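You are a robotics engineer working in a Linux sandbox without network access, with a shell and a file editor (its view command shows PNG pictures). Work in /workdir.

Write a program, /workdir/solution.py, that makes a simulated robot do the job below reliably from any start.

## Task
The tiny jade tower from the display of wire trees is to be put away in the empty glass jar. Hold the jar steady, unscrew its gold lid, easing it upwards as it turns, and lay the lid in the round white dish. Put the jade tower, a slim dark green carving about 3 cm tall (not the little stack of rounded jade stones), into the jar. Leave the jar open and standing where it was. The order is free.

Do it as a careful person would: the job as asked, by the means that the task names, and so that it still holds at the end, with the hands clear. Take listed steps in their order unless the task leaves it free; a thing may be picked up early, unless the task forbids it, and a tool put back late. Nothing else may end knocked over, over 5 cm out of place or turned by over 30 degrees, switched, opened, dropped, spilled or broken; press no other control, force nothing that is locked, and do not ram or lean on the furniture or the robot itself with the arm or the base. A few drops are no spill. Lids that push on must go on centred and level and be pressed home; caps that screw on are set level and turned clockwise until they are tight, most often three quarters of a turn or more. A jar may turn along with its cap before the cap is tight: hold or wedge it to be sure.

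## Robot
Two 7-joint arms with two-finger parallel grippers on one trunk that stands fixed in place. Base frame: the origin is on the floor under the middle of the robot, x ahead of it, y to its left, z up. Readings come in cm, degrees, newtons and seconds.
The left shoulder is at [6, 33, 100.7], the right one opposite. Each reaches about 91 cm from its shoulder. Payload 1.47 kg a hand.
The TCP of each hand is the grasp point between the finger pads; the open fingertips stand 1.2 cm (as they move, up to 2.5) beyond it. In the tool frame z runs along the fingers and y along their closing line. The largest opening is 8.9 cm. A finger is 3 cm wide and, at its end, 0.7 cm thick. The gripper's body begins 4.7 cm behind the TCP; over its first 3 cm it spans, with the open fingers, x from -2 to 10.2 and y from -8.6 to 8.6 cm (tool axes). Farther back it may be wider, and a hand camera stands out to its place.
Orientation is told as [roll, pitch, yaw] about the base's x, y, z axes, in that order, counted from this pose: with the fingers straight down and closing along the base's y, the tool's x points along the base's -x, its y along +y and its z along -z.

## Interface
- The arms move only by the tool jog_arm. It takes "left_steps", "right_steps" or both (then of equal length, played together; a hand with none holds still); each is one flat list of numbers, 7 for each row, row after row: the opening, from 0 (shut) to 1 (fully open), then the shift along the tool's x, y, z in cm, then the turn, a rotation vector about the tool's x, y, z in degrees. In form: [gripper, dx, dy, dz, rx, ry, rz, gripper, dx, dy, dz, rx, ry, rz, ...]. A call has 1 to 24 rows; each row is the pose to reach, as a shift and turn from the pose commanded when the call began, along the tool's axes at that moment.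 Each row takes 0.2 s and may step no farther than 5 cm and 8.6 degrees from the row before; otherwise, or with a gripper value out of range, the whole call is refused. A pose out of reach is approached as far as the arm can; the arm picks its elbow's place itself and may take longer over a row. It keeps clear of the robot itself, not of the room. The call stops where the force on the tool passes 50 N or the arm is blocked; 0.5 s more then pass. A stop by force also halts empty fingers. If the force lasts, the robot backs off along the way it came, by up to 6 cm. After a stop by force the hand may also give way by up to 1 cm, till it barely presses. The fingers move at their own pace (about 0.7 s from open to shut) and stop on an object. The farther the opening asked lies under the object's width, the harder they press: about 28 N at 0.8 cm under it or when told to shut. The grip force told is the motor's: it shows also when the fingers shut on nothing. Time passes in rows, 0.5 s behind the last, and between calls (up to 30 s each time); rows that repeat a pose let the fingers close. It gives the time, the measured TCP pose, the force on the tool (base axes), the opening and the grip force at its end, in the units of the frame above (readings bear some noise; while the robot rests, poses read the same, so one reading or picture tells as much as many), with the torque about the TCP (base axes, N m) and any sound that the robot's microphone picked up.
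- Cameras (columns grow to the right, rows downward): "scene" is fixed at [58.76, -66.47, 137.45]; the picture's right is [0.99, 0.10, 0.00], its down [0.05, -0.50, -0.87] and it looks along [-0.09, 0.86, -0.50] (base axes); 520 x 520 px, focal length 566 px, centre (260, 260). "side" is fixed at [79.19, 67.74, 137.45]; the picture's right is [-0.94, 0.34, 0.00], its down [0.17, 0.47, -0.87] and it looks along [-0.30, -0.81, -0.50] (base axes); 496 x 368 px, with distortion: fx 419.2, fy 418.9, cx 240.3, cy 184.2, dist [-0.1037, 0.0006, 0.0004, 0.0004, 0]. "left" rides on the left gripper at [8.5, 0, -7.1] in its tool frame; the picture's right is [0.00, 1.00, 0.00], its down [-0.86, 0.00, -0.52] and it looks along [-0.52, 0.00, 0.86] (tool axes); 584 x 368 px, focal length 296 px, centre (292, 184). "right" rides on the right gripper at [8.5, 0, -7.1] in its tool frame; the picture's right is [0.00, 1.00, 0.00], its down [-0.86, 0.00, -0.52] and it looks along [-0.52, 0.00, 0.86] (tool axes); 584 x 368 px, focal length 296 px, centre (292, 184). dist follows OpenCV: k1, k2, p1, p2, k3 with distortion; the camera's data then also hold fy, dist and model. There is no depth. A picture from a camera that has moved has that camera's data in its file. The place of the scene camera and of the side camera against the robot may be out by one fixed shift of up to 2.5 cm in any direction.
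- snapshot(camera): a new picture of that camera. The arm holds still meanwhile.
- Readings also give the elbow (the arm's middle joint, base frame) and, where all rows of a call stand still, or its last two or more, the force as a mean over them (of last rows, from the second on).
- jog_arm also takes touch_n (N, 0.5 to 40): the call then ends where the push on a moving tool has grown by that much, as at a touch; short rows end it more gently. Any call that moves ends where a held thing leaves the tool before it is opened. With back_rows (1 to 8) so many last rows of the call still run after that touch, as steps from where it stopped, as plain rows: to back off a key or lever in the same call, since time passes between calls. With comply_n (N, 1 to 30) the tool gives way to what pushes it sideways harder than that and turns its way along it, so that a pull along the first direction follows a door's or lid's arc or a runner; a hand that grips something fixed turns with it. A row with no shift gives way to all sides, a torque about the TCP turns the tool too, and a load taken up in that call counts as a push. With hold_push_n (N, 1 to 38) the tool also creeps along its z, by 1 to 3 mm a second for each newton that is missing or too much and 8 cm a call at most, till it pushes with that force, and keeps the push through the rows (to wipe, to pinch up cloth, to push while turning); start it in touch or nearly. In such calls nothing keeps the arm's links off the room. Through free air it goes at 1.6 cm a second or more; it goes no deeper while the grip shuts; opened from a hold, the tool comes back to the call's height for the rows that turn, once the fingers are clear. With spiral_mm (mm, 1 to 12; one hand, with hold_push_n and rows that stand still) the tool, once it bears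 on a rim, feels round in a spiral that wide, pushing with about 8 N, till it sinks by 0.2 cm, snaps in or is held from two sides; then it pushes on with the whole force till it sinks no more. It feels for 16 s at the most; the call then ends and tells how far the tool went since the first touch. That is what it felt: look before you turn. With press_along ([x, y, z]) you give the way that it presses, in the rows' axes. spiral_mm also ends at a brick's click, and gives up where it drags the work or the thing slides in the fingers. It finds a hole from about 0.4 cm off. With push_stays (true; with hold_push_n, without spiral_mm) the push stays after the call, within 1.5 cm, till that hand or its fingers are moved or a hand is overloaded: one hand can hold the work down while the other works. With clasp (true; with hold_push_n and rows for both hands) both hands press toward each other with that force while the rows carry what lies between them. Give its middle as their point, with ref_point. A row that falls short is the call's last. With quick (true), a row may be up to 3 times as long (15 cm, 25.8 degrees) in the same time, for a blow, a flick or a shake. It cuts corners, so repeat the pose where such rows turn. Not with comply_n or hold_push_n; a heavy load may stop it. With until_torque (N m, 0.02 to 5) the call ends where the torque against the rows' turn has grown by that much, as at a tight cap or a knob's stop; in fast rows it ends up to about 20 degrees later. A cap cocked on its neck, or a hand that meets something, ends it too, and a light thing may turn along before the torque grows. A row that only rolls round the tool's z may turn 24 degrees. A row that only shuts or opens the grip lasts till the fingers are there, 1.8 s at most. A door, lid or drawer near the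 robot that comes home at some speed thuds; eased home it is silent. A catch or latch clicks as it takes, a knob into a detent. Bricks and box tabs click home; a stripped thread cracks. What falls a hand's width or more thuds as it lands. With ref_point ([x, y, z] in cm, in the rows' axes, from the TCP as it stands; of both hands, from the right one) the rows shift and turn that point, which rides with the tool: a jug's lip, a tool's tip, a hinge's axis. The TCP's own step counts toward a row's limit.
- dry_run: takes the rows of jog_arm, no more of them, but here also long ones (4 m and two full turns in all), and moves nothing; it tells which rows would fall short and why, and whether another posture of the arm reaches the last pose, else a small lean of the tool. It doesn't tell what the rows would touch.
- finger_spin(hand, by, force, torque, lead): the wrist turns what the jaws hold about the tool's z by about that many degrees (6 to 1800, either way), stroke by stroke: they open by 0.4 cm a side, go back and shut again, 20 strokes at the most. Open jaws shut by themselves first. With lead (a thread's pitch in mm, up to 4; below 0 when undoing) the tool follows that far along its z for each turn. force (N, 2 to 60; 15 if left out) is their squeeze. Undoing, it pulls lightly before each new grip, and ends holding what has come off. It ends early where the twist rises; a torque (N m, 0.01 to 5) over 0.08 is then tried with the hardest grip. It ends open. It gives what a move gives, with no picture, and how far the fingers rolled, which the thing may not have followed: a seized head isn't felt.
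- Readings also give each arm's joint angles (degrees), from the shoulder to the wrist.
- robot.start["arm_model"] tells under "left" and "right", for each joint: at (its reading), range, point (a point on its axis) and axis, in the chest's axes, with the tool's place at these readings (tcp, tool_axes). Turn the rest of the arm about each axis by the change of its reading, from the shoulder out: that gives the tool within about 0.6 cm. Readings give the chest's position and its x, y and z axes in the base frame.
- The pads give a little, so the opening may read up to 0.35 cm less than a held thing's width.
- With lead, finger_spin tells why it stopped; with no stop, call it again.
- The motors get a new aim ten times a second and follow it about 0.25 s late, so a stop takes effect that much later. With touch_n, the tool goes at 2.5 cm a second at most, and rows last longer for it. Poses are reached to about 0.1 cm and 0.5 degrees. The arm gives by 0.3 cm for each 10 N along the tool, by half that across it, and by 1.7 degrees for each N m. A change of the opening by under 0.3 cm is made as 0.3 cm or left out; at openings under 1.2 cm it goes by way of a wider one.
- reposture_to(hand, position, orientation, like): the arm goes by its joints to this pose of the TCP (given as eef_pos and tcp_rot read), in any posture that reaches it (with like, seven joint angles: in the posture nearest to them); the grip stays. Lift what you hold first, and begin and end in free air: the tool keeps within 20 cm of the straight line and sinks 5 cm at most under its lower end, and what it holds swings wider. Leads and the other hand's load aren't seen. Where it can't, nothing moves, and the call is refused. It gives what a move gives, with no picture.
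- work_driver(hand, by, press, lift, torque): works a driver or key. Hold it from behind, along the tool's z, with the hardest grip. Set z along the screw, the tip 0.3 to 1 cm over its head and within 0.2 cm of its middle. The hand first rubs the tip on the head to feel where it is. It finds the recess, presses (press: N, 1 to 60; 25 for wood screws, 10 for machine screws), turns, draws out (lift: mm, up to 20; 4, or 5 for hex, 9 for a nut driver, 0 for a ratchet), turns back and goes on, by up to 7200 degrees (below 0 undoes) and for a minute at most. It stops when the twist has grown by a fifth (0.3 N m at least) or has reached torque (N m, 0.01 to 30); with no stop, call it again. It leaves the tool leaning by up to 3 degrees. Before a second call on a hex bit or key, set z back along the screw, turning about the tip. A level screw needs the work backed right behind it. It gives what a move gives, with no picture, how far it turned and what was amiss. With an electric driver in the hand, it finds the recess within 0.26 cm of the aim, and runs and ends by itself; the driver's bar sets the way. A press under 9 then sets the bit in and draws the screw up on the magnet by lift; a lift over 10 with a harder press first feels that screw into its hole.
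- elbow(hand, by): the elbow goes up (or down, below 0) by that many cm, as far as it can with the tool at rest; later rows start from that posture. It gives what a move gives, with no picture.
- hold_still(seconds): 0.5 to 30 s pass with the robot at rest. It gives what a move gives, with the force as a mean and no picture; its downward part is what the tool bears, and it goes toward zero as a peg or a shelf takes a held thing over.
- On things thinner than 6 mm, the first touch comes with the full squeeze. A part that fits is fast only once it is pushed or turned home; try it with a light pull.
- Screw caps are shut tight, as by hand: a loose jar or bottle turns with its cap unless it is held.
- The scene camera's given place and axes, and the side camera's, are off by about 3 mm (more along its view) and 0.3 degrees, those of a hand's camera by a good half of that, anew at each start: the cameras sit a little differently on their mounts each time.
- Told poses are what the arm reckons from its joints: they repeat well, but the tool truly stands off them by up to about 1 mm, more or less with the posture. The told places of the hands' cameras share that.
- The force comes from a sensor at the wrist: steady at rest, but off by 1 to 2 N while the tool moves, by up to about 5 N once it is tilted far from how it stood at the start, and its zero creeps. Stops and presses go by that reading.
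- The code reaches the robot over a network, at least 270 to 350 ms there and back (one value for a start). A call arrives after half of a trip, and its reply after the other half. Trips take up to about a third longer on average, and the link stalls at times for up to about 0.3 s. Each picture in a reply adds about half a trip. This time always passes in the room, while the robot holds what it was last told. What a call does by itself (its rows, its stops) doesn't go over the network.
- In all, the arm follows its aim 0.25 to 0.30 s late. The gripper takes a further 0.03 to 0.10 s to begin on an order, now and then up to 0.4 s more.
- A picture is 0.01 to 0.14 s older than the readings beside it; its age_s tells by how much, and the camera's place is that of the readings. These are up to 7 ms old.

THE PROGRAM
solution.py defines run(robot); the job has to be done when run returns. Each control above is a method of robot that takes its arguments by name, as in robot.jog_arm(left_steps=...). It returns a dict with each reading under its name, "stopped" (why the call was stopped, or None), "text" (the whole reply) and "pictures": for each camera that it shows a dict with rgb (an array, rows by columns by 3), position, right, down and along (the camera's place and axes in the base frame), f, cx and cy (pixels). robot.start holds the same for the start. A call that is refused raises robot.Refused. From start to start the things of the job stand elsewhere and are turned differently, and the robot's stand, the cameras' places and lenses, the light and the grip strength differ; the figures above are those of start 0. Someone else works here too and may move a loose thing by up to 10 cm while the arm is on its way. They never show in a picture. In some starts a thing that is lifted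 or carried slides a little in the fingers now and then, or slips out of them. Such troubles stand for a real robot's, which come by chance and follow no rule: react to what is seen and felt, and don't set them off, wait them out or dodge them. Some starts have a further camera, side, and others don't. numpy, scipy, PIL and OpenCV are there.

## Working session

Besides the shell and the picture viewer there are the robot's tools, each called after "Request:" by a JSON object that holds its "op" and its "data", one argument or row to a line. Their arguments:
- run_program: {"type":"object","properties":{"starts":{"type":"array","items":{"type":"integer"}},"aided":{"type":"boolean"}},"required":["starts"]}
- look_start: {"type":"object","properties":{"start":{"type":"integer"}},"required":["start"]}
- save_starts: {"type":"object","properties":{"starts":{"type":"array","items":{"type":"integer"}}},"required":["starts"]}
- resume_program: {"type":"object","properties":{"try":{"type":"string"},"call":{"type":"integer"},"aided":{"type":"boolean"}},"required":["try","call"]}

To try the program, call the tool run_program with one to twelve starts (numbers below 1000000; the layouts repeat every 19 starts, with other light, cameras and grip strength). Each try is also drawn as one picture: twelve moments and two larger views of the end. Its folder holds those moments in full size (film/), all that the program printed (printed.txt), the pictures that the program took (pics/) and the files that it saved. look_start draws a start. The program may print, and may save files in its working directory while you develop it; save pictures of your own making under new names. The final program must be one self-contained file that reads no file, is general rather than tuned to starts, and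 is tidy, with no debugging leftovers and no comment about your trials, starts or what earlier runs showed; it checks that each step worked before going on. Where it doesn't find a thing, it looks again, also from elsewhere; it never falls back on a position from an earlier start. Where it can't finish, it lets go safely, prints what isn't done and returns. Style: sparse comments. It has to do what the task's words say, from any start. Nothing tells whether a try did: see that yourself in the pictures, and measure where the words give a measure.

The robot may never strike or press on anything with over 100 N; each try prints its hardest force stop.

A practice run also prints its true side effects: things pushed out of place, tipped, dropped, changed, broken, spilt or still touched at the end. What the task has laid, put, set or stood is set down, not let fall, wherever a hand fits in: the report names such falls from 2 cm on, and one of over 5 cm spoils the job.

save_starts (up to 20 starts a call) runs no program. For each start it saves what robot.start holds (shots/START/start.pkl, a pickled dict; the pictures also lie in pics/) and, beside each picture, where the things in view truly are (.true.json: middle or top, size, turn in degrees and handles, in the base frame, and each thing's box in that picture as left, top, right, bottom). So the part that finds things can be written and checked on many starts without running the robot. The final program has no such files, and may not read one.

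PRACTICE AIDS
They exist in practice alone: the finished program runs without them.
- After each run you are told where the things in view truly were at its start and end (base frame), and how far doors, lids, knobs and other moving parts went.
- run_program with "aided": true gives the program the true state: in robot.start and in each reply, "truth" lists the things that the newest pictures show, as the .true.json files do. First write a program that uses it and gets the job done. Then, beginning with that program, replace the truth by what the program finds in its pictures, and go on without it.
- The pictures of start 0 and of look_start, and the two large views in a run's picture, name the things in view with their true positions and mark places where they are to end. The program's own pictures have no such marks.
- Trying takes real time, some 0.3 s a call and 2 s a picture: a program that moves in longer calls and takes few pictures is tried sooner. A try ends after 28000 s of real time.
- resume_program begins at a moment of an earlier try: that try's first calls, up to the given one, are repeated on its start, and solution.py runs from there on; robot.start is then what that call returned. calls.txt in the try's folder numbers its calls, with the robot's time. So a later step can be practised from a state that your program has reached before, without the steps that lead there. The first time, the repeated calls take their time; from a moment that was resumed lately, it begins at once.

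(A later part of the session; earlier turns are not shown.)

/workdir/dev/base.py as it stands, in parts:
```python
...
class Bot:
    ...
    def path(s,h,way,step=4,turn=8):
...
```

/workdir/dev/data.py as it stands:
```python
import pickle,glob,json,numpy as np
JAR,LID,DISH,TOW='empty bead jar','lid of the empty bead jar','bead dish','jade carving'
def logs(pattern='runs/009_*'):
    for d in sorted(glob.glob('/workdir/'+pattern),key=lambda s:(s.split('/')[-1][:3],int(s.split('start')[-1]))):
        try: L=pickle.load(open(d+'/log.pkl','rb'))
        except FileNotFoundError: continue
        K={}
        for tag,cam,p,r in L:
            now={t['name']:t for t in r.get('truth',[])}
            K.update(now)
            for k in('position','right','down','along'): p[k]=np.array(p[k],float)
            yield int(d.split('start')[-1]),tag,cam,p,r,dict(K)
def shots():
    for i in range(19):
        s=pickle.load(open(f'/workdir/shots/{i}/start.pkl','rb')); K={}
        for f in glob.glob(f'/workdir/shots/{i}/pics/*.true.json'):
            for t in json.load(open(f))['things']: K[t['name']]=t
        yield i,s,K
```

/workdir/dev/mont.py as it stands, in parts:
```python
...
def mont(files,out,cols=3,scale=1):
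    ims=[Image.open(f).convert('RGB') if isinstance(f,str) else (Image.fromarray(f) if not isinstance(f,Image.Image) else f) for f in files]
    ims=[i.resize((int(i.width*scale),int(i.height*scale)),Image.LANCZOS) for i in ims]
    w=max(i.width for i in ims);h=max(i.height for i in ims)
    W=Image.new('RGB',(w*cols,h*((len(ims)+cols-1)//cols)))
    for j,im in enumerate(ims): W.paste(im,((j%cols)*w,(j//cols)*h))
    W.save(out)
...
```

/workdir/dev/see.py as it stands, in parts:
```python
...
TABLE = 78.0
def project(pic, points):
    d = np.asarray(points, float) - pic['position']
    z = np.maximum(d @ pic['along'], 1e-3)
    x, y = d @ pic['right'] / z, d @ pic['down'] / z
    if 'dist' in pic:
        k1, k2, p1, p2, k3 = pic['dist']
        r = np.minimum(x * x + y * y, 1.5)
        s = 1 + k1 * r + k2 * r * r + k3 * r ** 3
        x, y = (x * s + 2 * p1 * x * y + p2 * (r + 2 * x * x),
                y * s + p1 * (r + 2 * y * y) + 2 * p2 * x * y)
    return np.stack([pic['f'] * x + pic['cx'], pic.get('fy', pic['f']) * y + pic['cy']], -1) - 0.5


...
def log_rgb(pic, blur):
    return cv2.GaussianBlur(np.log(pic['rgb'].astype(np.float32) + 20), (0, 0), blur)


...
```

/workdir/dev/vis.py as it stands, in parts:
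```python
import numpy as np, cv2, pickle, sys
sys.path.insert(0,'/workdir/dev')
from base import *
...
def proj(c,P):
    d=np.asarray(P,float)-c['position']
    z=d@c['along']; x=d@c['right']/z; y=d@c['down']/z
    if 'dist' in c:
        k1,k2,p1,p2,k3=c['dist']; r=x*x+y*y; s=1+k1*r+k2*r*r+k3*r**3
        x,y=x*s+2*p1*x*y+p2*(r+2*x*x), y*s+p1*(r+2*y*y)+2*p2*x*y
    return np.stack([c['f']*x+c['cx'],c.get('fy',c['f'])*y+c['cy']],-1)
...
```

```bash
cd /workdir && cat > /tmp/t3.py <<'E'
import sys; sys.path.insert(0,'/workdir/dev')
from data import *; from vis import *
import see
ims={}; st=[]
for s,tag,cam,p,r,K in logs():
    if tag in('tower0','tower2','tower near3'):
        t=np.array(K[TOW]['centre']); u,v=proj(p,t); d=np.linalg.norm(t-p['position']); w=int(4*p['f']/d)
        M=np.float32([[2*w/150,0,u-w],[0,2*w/150,v-w]])
        L=see.log_rgb(p,.8); R,G,B=np.moveaxis(L,-1,0)
        g=np.minimum(G-R,2*(G-B)+.1)
        f=lambda im:cv2.warpAffine(im,M,(150,150),flags=cv2.INTER_CUBIC|cv2.WARP_INVERSE_MAP)
        ims[tag,s,0]=f(p['rgb']); ims[tag,s,1]=np.repeat(f(np.clip(g/.3*255,0,255).astype(np.uint8))[...,None],3,-1)
        c=L[int(v)-1:int(v)+2,int(u)-1:int(u)+2].mean((0,1)); st.append((s,tag,np.round(np.exp(c)-20),round(c[1]-c[0],2),round(c[1]-c[2],2)))
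S=[0,2,3,4,5,6,7,8,9,10,11,12]
mont([ims[t,s,k] for t in('tower0','tower2','tower near3') for k in(0,1) for s in S],'/tmp/m.png',12,1)
for x in st:
    if x[1]!='tower0': print(*x)
E
python3 /tmp/t3.py
```

```text
0 tower2 [44. 53. 40.] 0.12 0.2
0 tower near3 [15. 18. 12.] 0.06 0.16
2 tower2 [50. 57. 43.] 0.08 0.2
2 tower near3 [41. 47. 36.] 0.09 0.19
3 tower2 [56. 66. 53.] 0.12 0.16
3 tower near3 [27. 30. 22.] 0.07 0.18
4 tower2 [ 97. 123.  98.] 0.21 0.19
4 tower near3 [ 96. 119. 100.] 0.18 0.15
5 tower2 [38. 47. 38.] 0.15 0.15
5 tower near3 [31. 40. 32.] 0.16 0.15
6 tower2 [50. 64. 53.] 0.18 0.13
6 tower near3 [38. 50. 42.] 0.19 0.12
7 tower2 [56. 73. 61.] 0.2 0.13
7 tower near3 [31. 39. 32.] 0.15 0.13
8 tower2 [64. 83. 67.] 0.21 0.17
8 tower near3 [35. 47. 37.] 0.19 0.16
9 tower2 [44. 53. 43.] 0.14 0.15
9 tower near3 [27. 34. 28.] 0.14 0.13
10 tower2 [45. 60. 49.] 0.21 0.14
10 tower near3 [28. 38. 31.] 0.18 0.13
11 tower2 [54. 69. 54.] 0.18 0.18
11 tower near3 [26. 34. 26.] 0.16 0.16
12 tower2 [78. 96. 75.] 0.17 0.2
12 tower near3 [47. 60. 45.] 0.19 0.22
```

View /tmp/m.png

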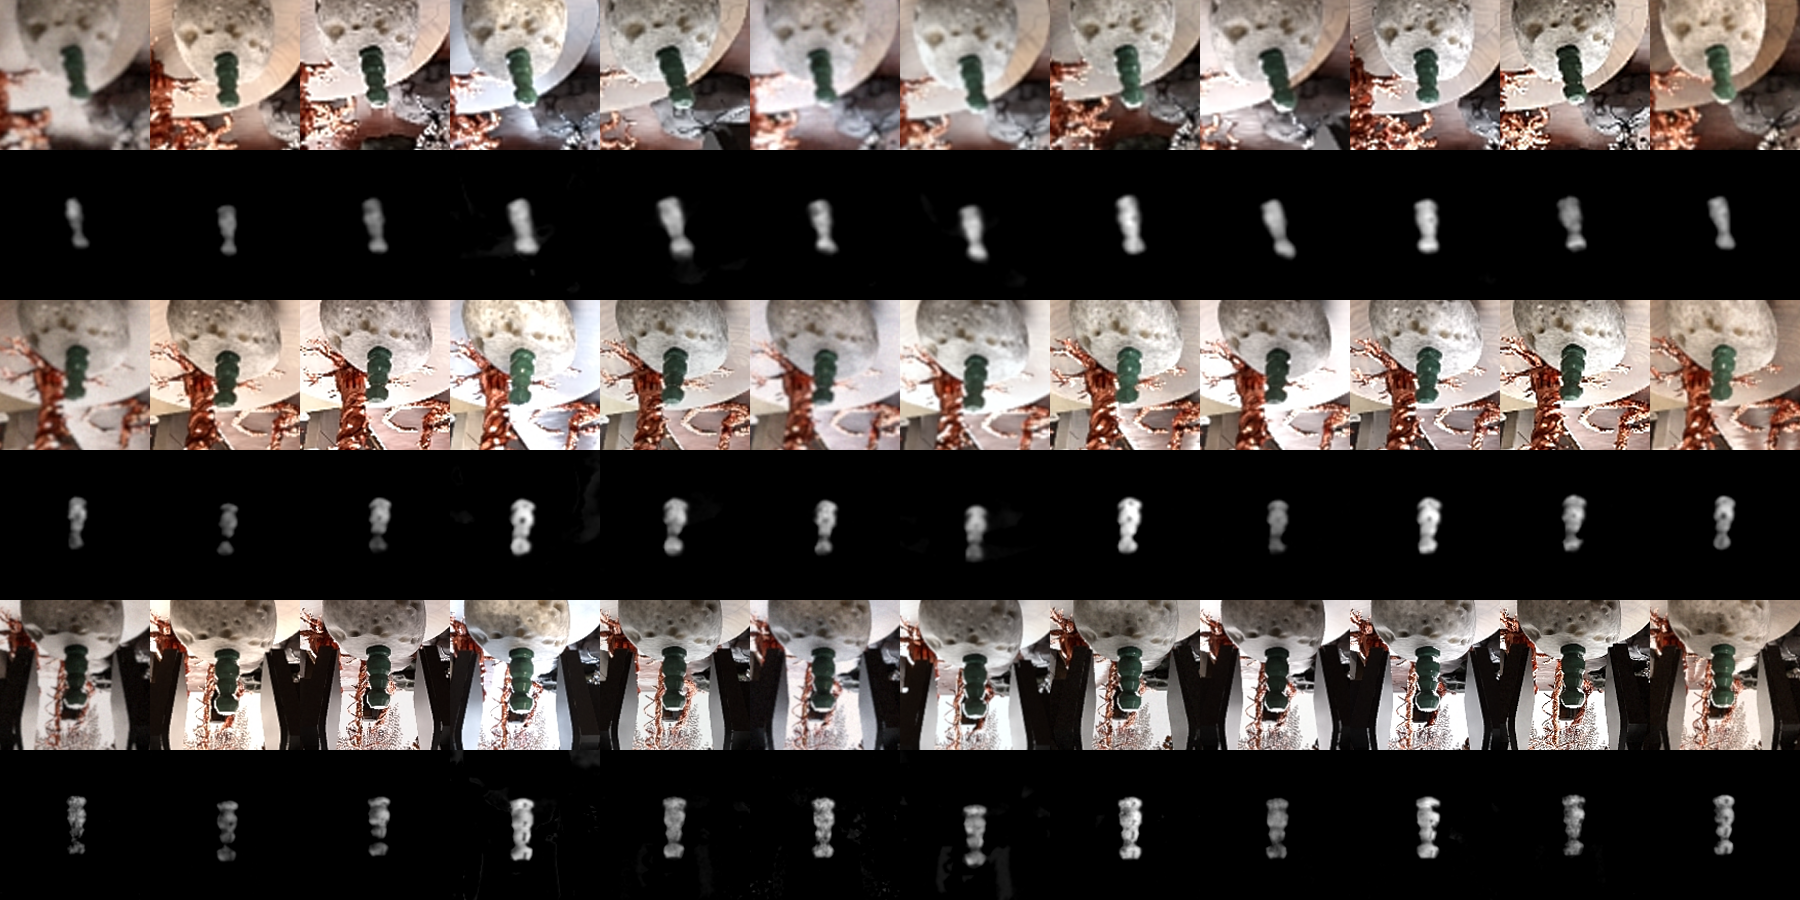

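```bash
cd /workdir && cat >> dev/see.py <<'E'


def green(pic):
    r, g, b = np.moveaxis(log_rgb(pic, .8), -1, 0)
    return np.where(g < 5.3, np.minimum.reduce([g - (r + b) / 2, g - r + .05, g - b + .03]), 0)


def green_blobs(pic):
    layer = green(pic)
    mask = cv2.morphologyEx(np.uint8(layer > .06), cv2.MORPH_CLOSE, np.ones((3, 3)))
    count, labels, stats, _ = cv2.connectedComponentsWithStats(mask)
    blobs = []
    for i in np.flatnonzero(stats[1:, 4] >= 15) + 1:
        v, u = np.nonzero(labels == i)
        if np.percentile(layer[v, u], 80) > .085:
            uv = np.c_[u, v].astype(float)
            blobs.append((uv.mean(0), np.cov(uv.T)))
    return blobs


def ray(pic, uv):
    x, y = (uv + .5 - (pic['cx'], pic['cy'])) / pic['f']
    d = pic['along'] + x * pic['right'] + y * pic['down']
    return d / np.linalg.norm(d)


def root(m):
    w, v = np.linalg.eigh(m)
    return v * np.sqrt(np.maximum(w, 0))[..., None, :] @ np.swapaxes(v, -1, -2)


AXES = np.array([(0, 0, 1)] + [(np.cos(a) * np.cos(e), np.sin(a) * np.cos(e), np.sin(e))
                               for e in np.radians(range(0, 90, 15)) for a in np.radians(range(0, 360, 5))])


def find_towers(pics):
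    blobs = [green_blobs(p) for p in pics]
    shape = .3 ** 2 * np.eye(3) + (.92 ** 2 - .3 ** 2) * AXES[:, :, None] * AXES[:, None]
    found = []
    for i in range(len(pics)):
        for k in range(i):
            for a in blobs[i]:
                for b in blobs[k]:
                    pair = ((pics[i], a), (pics[k], b))
                    rays = [ray(p, blob[0]) for p, blob in pair]
                    if rays[0] @ rays[1] > .985:
                        continue
                    across = [np.eye(3) - np.outer(d, d) for d in rays]
                    centre = np.linalg.solve(sum(across), sum(m @ p['position'] for m, (p, _) in zip(across, pair)))
                    miss = np.linalg.norm(across[0] @ (centre - pics[i]['position']))
                    if miss > .5 or not TABLE - .5 < centre[2] < TABLE + 16:
                        continue
                    misfit = 0
                    for p, (_, cov) in pair:
                        jac = (project(p, centre + .05 * np.eye(3)) - project(p, centre - .05 * np.eye(3))).T / .1
                        px = p['f'] / max((centre - p['position']) @ p['along'], 1e-3)
                        misfit = misfit + ((root(jac @ shape @ jac.T) - root(cov)) ** 2).sum((1, 2)) / px ** 2 / 2
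                    best = np.argmin(misfit)
                    found.append((np.sqrt(misfit[best]), miss, centre, AXES[best], np.sqrt(misfit[0])))
    return sorted(found, key=lambda f: f[0] + f[1] / 2)
E
cat > /tmp/t4.py <<'E'
import sys; sys.path.insert(0,'/workdir/dev')
import see; from data import *
P={};T={}
for s,tag,cam,p,r,K in logs():
    P[s,tag]=p; T[s,tag]=K[TOW] if TOW in K else None
np.set_printoptions(linewidth=200,suppress=True,precision=2)
for pair in(('tower0','tower1'),('tower2','tower3'),('tower2','tower near7'),('tower2','tower near3')):
  print(pair)
  for s in [0,2,3,4,5,6,7,8,9,10,11,12]:
    F=see.find_towers([P[s,t] for t in pair]); t=np.array(T[s,'tower2']['centre'])
    print(s,[len(see.green_blobs(P[s,t])) for t in pair],[(round(float(f[0]),2),round(float(f[4]),2),round(float(f[1]),2),f[2]-t,round(float(f[3][2]),2)) for f in F[:2]])
E
python3 /tmp/t4.py
```

```text
('tower0', 'tower1')
0 [1, 1] [(0.07, 0.07, 0.03, array([-0.01,  0.12, -0.21]), 1.0)]
2 [1, 1] [(0.06, 0.06, 0.0, array([0.01, 0.16, 0.27]), 1.0)]
3 [1, 1] [(0.03, 0.03, 0.08, array([ 0.2 ,  0.09, -0.18]), 1.0)]
4 [1, 7] [(0.05, 0.05, 0.02, array([-0.12, -0.14,  0.15]), 1.0)]
5 [2, 2] [(0.05, 0.05, 0.05, array([-0.07, -0.  ,  0.06]), 1.0)]
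6 [1, 3] [(0.06, 0.06, 0.05, array([ 0.08, -0.04, -0.16]), 1.0)]
7 [1, 7] [(0.04, 0.04, 0.02, array([ 0.28, -0.03,  0.28]), 1.0)]
8 [1, 3] [(0.04, 0.04, 0.0, array([-0.1 ,  0.27,  0.06]), 1.0)]
9 [1, 2] [(0.05, 0.05, 0.05, array([0.01, 0.16, 0.11]), 1.0)]
10 [1, 4] [(0.05, 0.05, 0.03, array([-0.01,  0.13,  0.07]), 1.0)]
11 [1, 6] [(0.05, 0.05, 0.03, array([-0.08, -0.12, -0.12]), 1.0)]
12 [1, 2] [(0.06, 0.06, 0.04, array([ 0.06, -0.1 , -0.23]), 1.0)]
('tower2', 'tower3')
0 [1, 1] [(0.05, 0.05, 0.04, array([-0.04,  0.13, -0.17]), 1.0)]
2 [1, 1] [(0.05, 0.05, 0.01, array([0.09, 0.16, 0.17]), 1.0)]
3 [1, 1] [(0.03, 0.03, 0.07, array([ 0.17,  0.19, -0.15]), 1.0)]
4 [5, 3] [(0.05, 0.05, 0.04, array([-0.08, -0.12,  0.09]), 1.0), (0.3, 0.63, 0.16, array([-0.93,  8.12, -1.9 ]), 0.71)]
5 [3, 3] [(0.04, 0.04, 0.01, array([-0.06,  0.02,  0.06]), 1.0), (0.3, 0.59, 0.1, array([-1.56,  8.19, -1.72]), 0.5)]
6 [1, 3] [(0.05, 0.05, 0.05, array([ 0.12, -0.01, -0.12]), 1.0)]
7 [1, 2] [(0.04, 0.04, 0.03, array([0.13, 0.01, 0.36]), 1.0)]
8 [1, 4] [(0.06, 0.06, 0.01, array([-0.1 ,  0.25,  0.06]), 1.0)]
9 [2, 1] [(0.04, 0.04, 0.04, array([-0.  ,  0.15,  0.02]), 1.0)]
10 [5, 4] [(0.05, 0.05, 0.01, array([ 0.04,  0.19, -0.  ]), 1.0), (0.27, 0.64, 0.06, array([-1.11,  8.29, -1.75]), 0.71)]
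11 [5, 4] [(0.06, 0.06, 0.07, array([ 0.04, -0.12, -0.25]), 1.0), (0.32, 0.6, 0.1, array([-2.92,  7.36, -1.09]), 0.71)]
12 [2, 2] [(0.05, 0.05, 0.06, array([ 0.04, -0.07, -0.21]), 1.0)]
('tower2', 'tower near7')
0 [1, 1] [(0.05, 0.05, 0.03, array([-0.09,  0.13, -0.15]), 1.0)]
2 [1, 1] [(0.05, 0.05, 0.01, array([0.17, 0.12, 0.11]), 1.0)]
3 [1, 2] [(0.02, 0.02, 0.04, array([-0.01,  0.22, -0.07]), 1.0)]
4 [5, 3] [(0.03, 0.03, 0.01, array([-0.13, -0.12,  0.09]), 1.0), (0.29, 0.63, 0.2, array([-1.25,  7.99, -1.6 ]), 0.5)]
5 [3, 2] [(0.04, 0.04, 0.0, array([ 0.1 , -0.05, -0.06]), 1.0), (0.35, 0.73, 0.22, array([30.68,  5.19,  7.58]), 0.26)]
6 [1, 2] [(0.06, 0.06, 0.09, array([-0.02, -0.02,  0.01]), 1.0)]
7 [1, 3] [(0.03, 0.03, 0.02, array([ 0.12, -0.  ,  0.34]), 1.0)]
8 [1, 3] [(0.04, 0.04, 0.02, array([-0.09,  0.26,  0.05]), 1.0)]
9 [2, 3] [(0.04, 0.04, 0.05, array([-0.04,  0.13,  0.05]), 1.0), (0.32, 0.7, 0.12, array([-0.98,  8.41, -1.82]), 0.5)]
10 [5, 4] [(0.04, 0.04, 0.02, array([ 0.05,  0.17, -0.  ]), 1.0), (0.27, 0.64, 0.1, array([-1.2 ,  8.24, -1.64]), 0.5)]
11 [5, 1] [(0.03, 0.03, 0.04, array([-0.19, -0.06, -0.12]), 1.0)]
12 [2, 1] [(0.03, 0.03, 0.06, array([-0.16, -0.03, -0.08]), 1.0)]
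('tower2', 'tower near3')
0 [1, 2] [(0.05, 0.05, 0.05, array([-0.1 ,  0.12, -0.13]), 1.0)]
2 [1, 1] [(0.05, 0.05, 0.03, array([0.09, 0.14, 0.18]), 1.0)]
3 [1, 3] [(0.03, 0.03, 0.03, array([-0.01,  0.22, -0.08]), 1.0)]
4 [5, 3] [(0.03, 0.03, 0.05, array([-0.24, -0.11,  0.2 ]), 1.0), (0.33, 0.65, 0.17, array([-1.3 ,  8.01, -1.59]), 0.5)]
5 [3, 5] [(0.04, 0.04, 0.03, array([-0.  , -0.03,  0.03]), 1.0), (0.39, 0.75, 0.01, array([-1.32,  8.2 , -1.81]), 0.5)]
6 [1, 3] [(0.06, 0.06, 0.08, array([-0.11,  0.01,  0.06]), 1.0)]
7 [1, 4] [(0.03, 0.03, 0.03, array([0.03, 0.02, 0.41]), 1.0)]
8 [1, 4] [(0.04, 0.04, 0.0, array([-0.14,  0.27,  0.12]), 1.0)]
9 [2, 4] [(0.04, 0.04, 0.06, array([-0.13,  0.15,  0.12]), 1.0), (0.37, 0.74, 0.01, array([-1.03,  8.47, -1.89]), 0.5)]
10 [5, 6] [(0.03, 0.03, 0.05, array([0.01, 0.16, 0.04]), 1.0), (0.32, 0.69, 0.02, array([-1.26,  8.31, -1.72]), 0.5)]
11 [5, 5] [(0.03, 0.03, 0.05, array([-0.24, -0.05, -0.08]), 1.0), (0.37, 0.73, 0.16, array([-3.06,  7.44, -1.27]), 0.5)]
12 [2, 2] [(0.03, 0.03, 0.04, array([-0.21, -0.01, -0.06]), 1.0)]
```

```bash
cd /workdir && cat > /tmp/t5.py <<'E'
import sys; sys.path.insert(0,'/workdir/dev')
import see; from data import *; from mont import mont; import cv2
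np.set_printoptions(linewidth=200,suppress=True,precision=2)
ims=[]
for s,tag,cam,p,r,K in logs():
    if (s in(7,10) and tag in('mouth93','mouth90','before','inside','end')) or (tag=='inside'):
        t=np.array(K[TOW]['centre']); uv=see.project(p,t); B=see.green_blobs(p); g=see.green(p)
        u,v=np.clip(np.int32(uv),3,[p['rgb'].shape[1]-4,p['rgb'].shape[0]-4])
        print(s,tag,t,K[TOW]['yaw'],K[TOW]['tilt'],uv,'g',round(float(g[v-3:v+4,u-3:u+4].max()),2),[(np.round(b[0]),np.sqrt(np.linalg.eigvalsh(b[1]))) for b in B if np.linalg.norm(b[0]-uv)<15],len(B))
        if s in (7,10) and tag in('mouth93','inside') or s in(0,5,9,12): ims.append(p['rgb'])
mont(ims,'/tmp/m.png',3,1)
E
python3 /tmp/t5.py; grep -h -i -B2 -A2 "left the tool" runs/009_start7/printed.txt runs/009_start10/printed.txt | cut -c1-200; tail -22 runs/009_start7/calls.txt | cut -c1-150
```

```text
0 inside [60.3 -7.  80. ] -85.0 42 [304.56  34.8 ] g 0.08 [] 0
2 inside [51.  20.3 80. ] -50.0 40 [307.4   35.72] g 0.12 [(array([305.,  42.]), array([2.81, 6.05]))] 3
3 inside [53.1  1.  80. ] -102.0 0 [287.51  63.08] g 0.21 [(array([290.,  66.]), array([4.2 , 5.63]))] 1
4 inside [55.2 13.3 80. ] -64.0 39 [308.62  40.51] g 0.1 [(array([315.,  46.]), array([1.61, 3.63]))] 2
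5 inside [39.1 27.5 79.9] -29.0 51 [304.64  32.84] g 0.15 [(array([300.,  39.]), array([4.4 , 6.56]))] 3
6 inside [64.5  3.4 80. ] -69.0 41 [308.84  37.94] g 0.09 [] 0
7 mouth93 [53.8  4.6 78.6] -153.0 91 [203.72  61.99] g 0.15 [(array([204.,  68.]), array([ 3.59, 12.14]))] 4
7 mouth90 [53.8  4.6 78.6] -153.0 91 [ 75.27 106.21] g 0.17 [(array([ 74., 112.]), array([ 3.12, 14.04]))] 6
7 before [53.8  4.6 78.6] -153.0 91 [ 61.74 130.61] g 0.03 [(array([ 59., 137.]), array([ 3.06, 14.97]))] 3
7 inside [53.8  4.6 78.6] -153.0 91 [ 85.77 108.26] g 0.17 [(array([ 86., 113.]), array([ 3.26, 13.27]))] 3
7 end [53.8  4.6 78.6] -153.0 91 [231.51 271.01] g -0.4 [(array([237., 265.]), array([1.18, 3.64]))] 2
8 inside [53.7 12.2 80. ] -65.0 41 [310.19  38.03] g 0.11 [(array([309.,  41.]), array([3.3 , 8.33]))] 2
9 inside [56.7 25.5 80. ] -68.0 40 [306.63  34.25] g 0.09 [(array([302.,  40.]), array([2.29, 7.1 ]))] 5
10 mouth93 [63.6 -5.4 78.6] -155.0 91 [192.   47.4] g 0.17 [(array([193.,  47.]), array([ 4.4 , 13.27]))] 4
10 mouth90 [63.6 -5.4 78.6] -155.0 91 [-348.84   11.47] g -0.06 [] 4
10 before [63.6 -5.4 78.6] -155.0 91 [-407.67   47.26] g 0.0 [] 3
10 inside [63.6 -5.4 78.6] -155.0 91 [-157.8    18.41] g -0.21 [] 1
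10 end [63.6 -5.4 78.6] -155.0 91 [333.21 402.35] g 0.11 [(array([327., 401.]), array([1.45, 5.05]))] 6
11 inside [52.5 -1.3 79.9] -100.0 44 [309.91  56.76] g 0.2 [(array([308.,  57.]), array([ 4.64, 11.6 ]))] 1
12 inside [42.2  1.5 79.9] -65.0 44 [281.56  43.26] g 0.23 [(array([282.,  49.]), array([4.43, 8.03]))] 1
tower gap 1.27 [30.1, 43.0, -9.4, 82.8, -16.1, 25.0, -142.6]
tower gap 1.27 [70.0, -5.8, 91.3] 0
SHORT right [40.6 14.4 95.3] 9.15 10.7 stopped in row 11 (right hand): the held thing left the tool; the commanded pose is now th [43.3, 10.1, 3.4, 117.4, -20.6, 28.3, -145.7]
tower gap 0.0 [53.8, 4.6, 78.6] 91 [43.3, 10.1, 3.4, 117.4, -20.6, 28.3, -145.7]
tower gap 0.0 [53.8, 4.6, 78.6] 91 [46.1, 11.2, 9.0, 119.6, -19.1, 26.4, -148.5]
--
tower gap 1.27 [26.8, 39.3, -10.0, 89.7, -14.9, 21.0, -146.5]
tower gap 1.27 [70.0, -10.8, 91.5] 1
SHORT right [40.6 20.8 95.2] 27.41 27.5 stopped in row 7 (right hand): the held thing left the tool; the commanded pose is now the [39.1, 14.5, -6.2, 115.4, -25.9, 20.5, -139.1]
tower gap 0.0 [63.6, -5.4, 78.6] 91 [39.1, 14.5, -6.2, 115.4, -25.9, 20.5, -139.1]
tower gap 0.0 [63.6, -5.4, 78.6] 91 [51.2, 18.7, 6.7, 112.6, -32.2, 19.6, -137.6]
62 107.8 s snapshot
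63 109.6 s jog_arm
64 110.0 s snapshot
65 113.0 s jog_arm
66 113.4 s snapshot
67 116.1 s jog_arm
68 116.4 s snapshot
69 118.3 s jog_arm
70 121.6 s jog_arm
71 122.0 s snapshot
72 125.1 s jog_arm
73 125.4 s snapshot
74 127.3 s jog_arm
75 127.6 s snapshot
76 130.5 s jog_arm
77 130.9 s snapshot
78 132.5 s jog_arm
79 132.9 s snapshot
80 134.4 s jog_arm
81 136.1 s jog_arm
82 136.5 s snapshot
83 137.0 s snapshot
```

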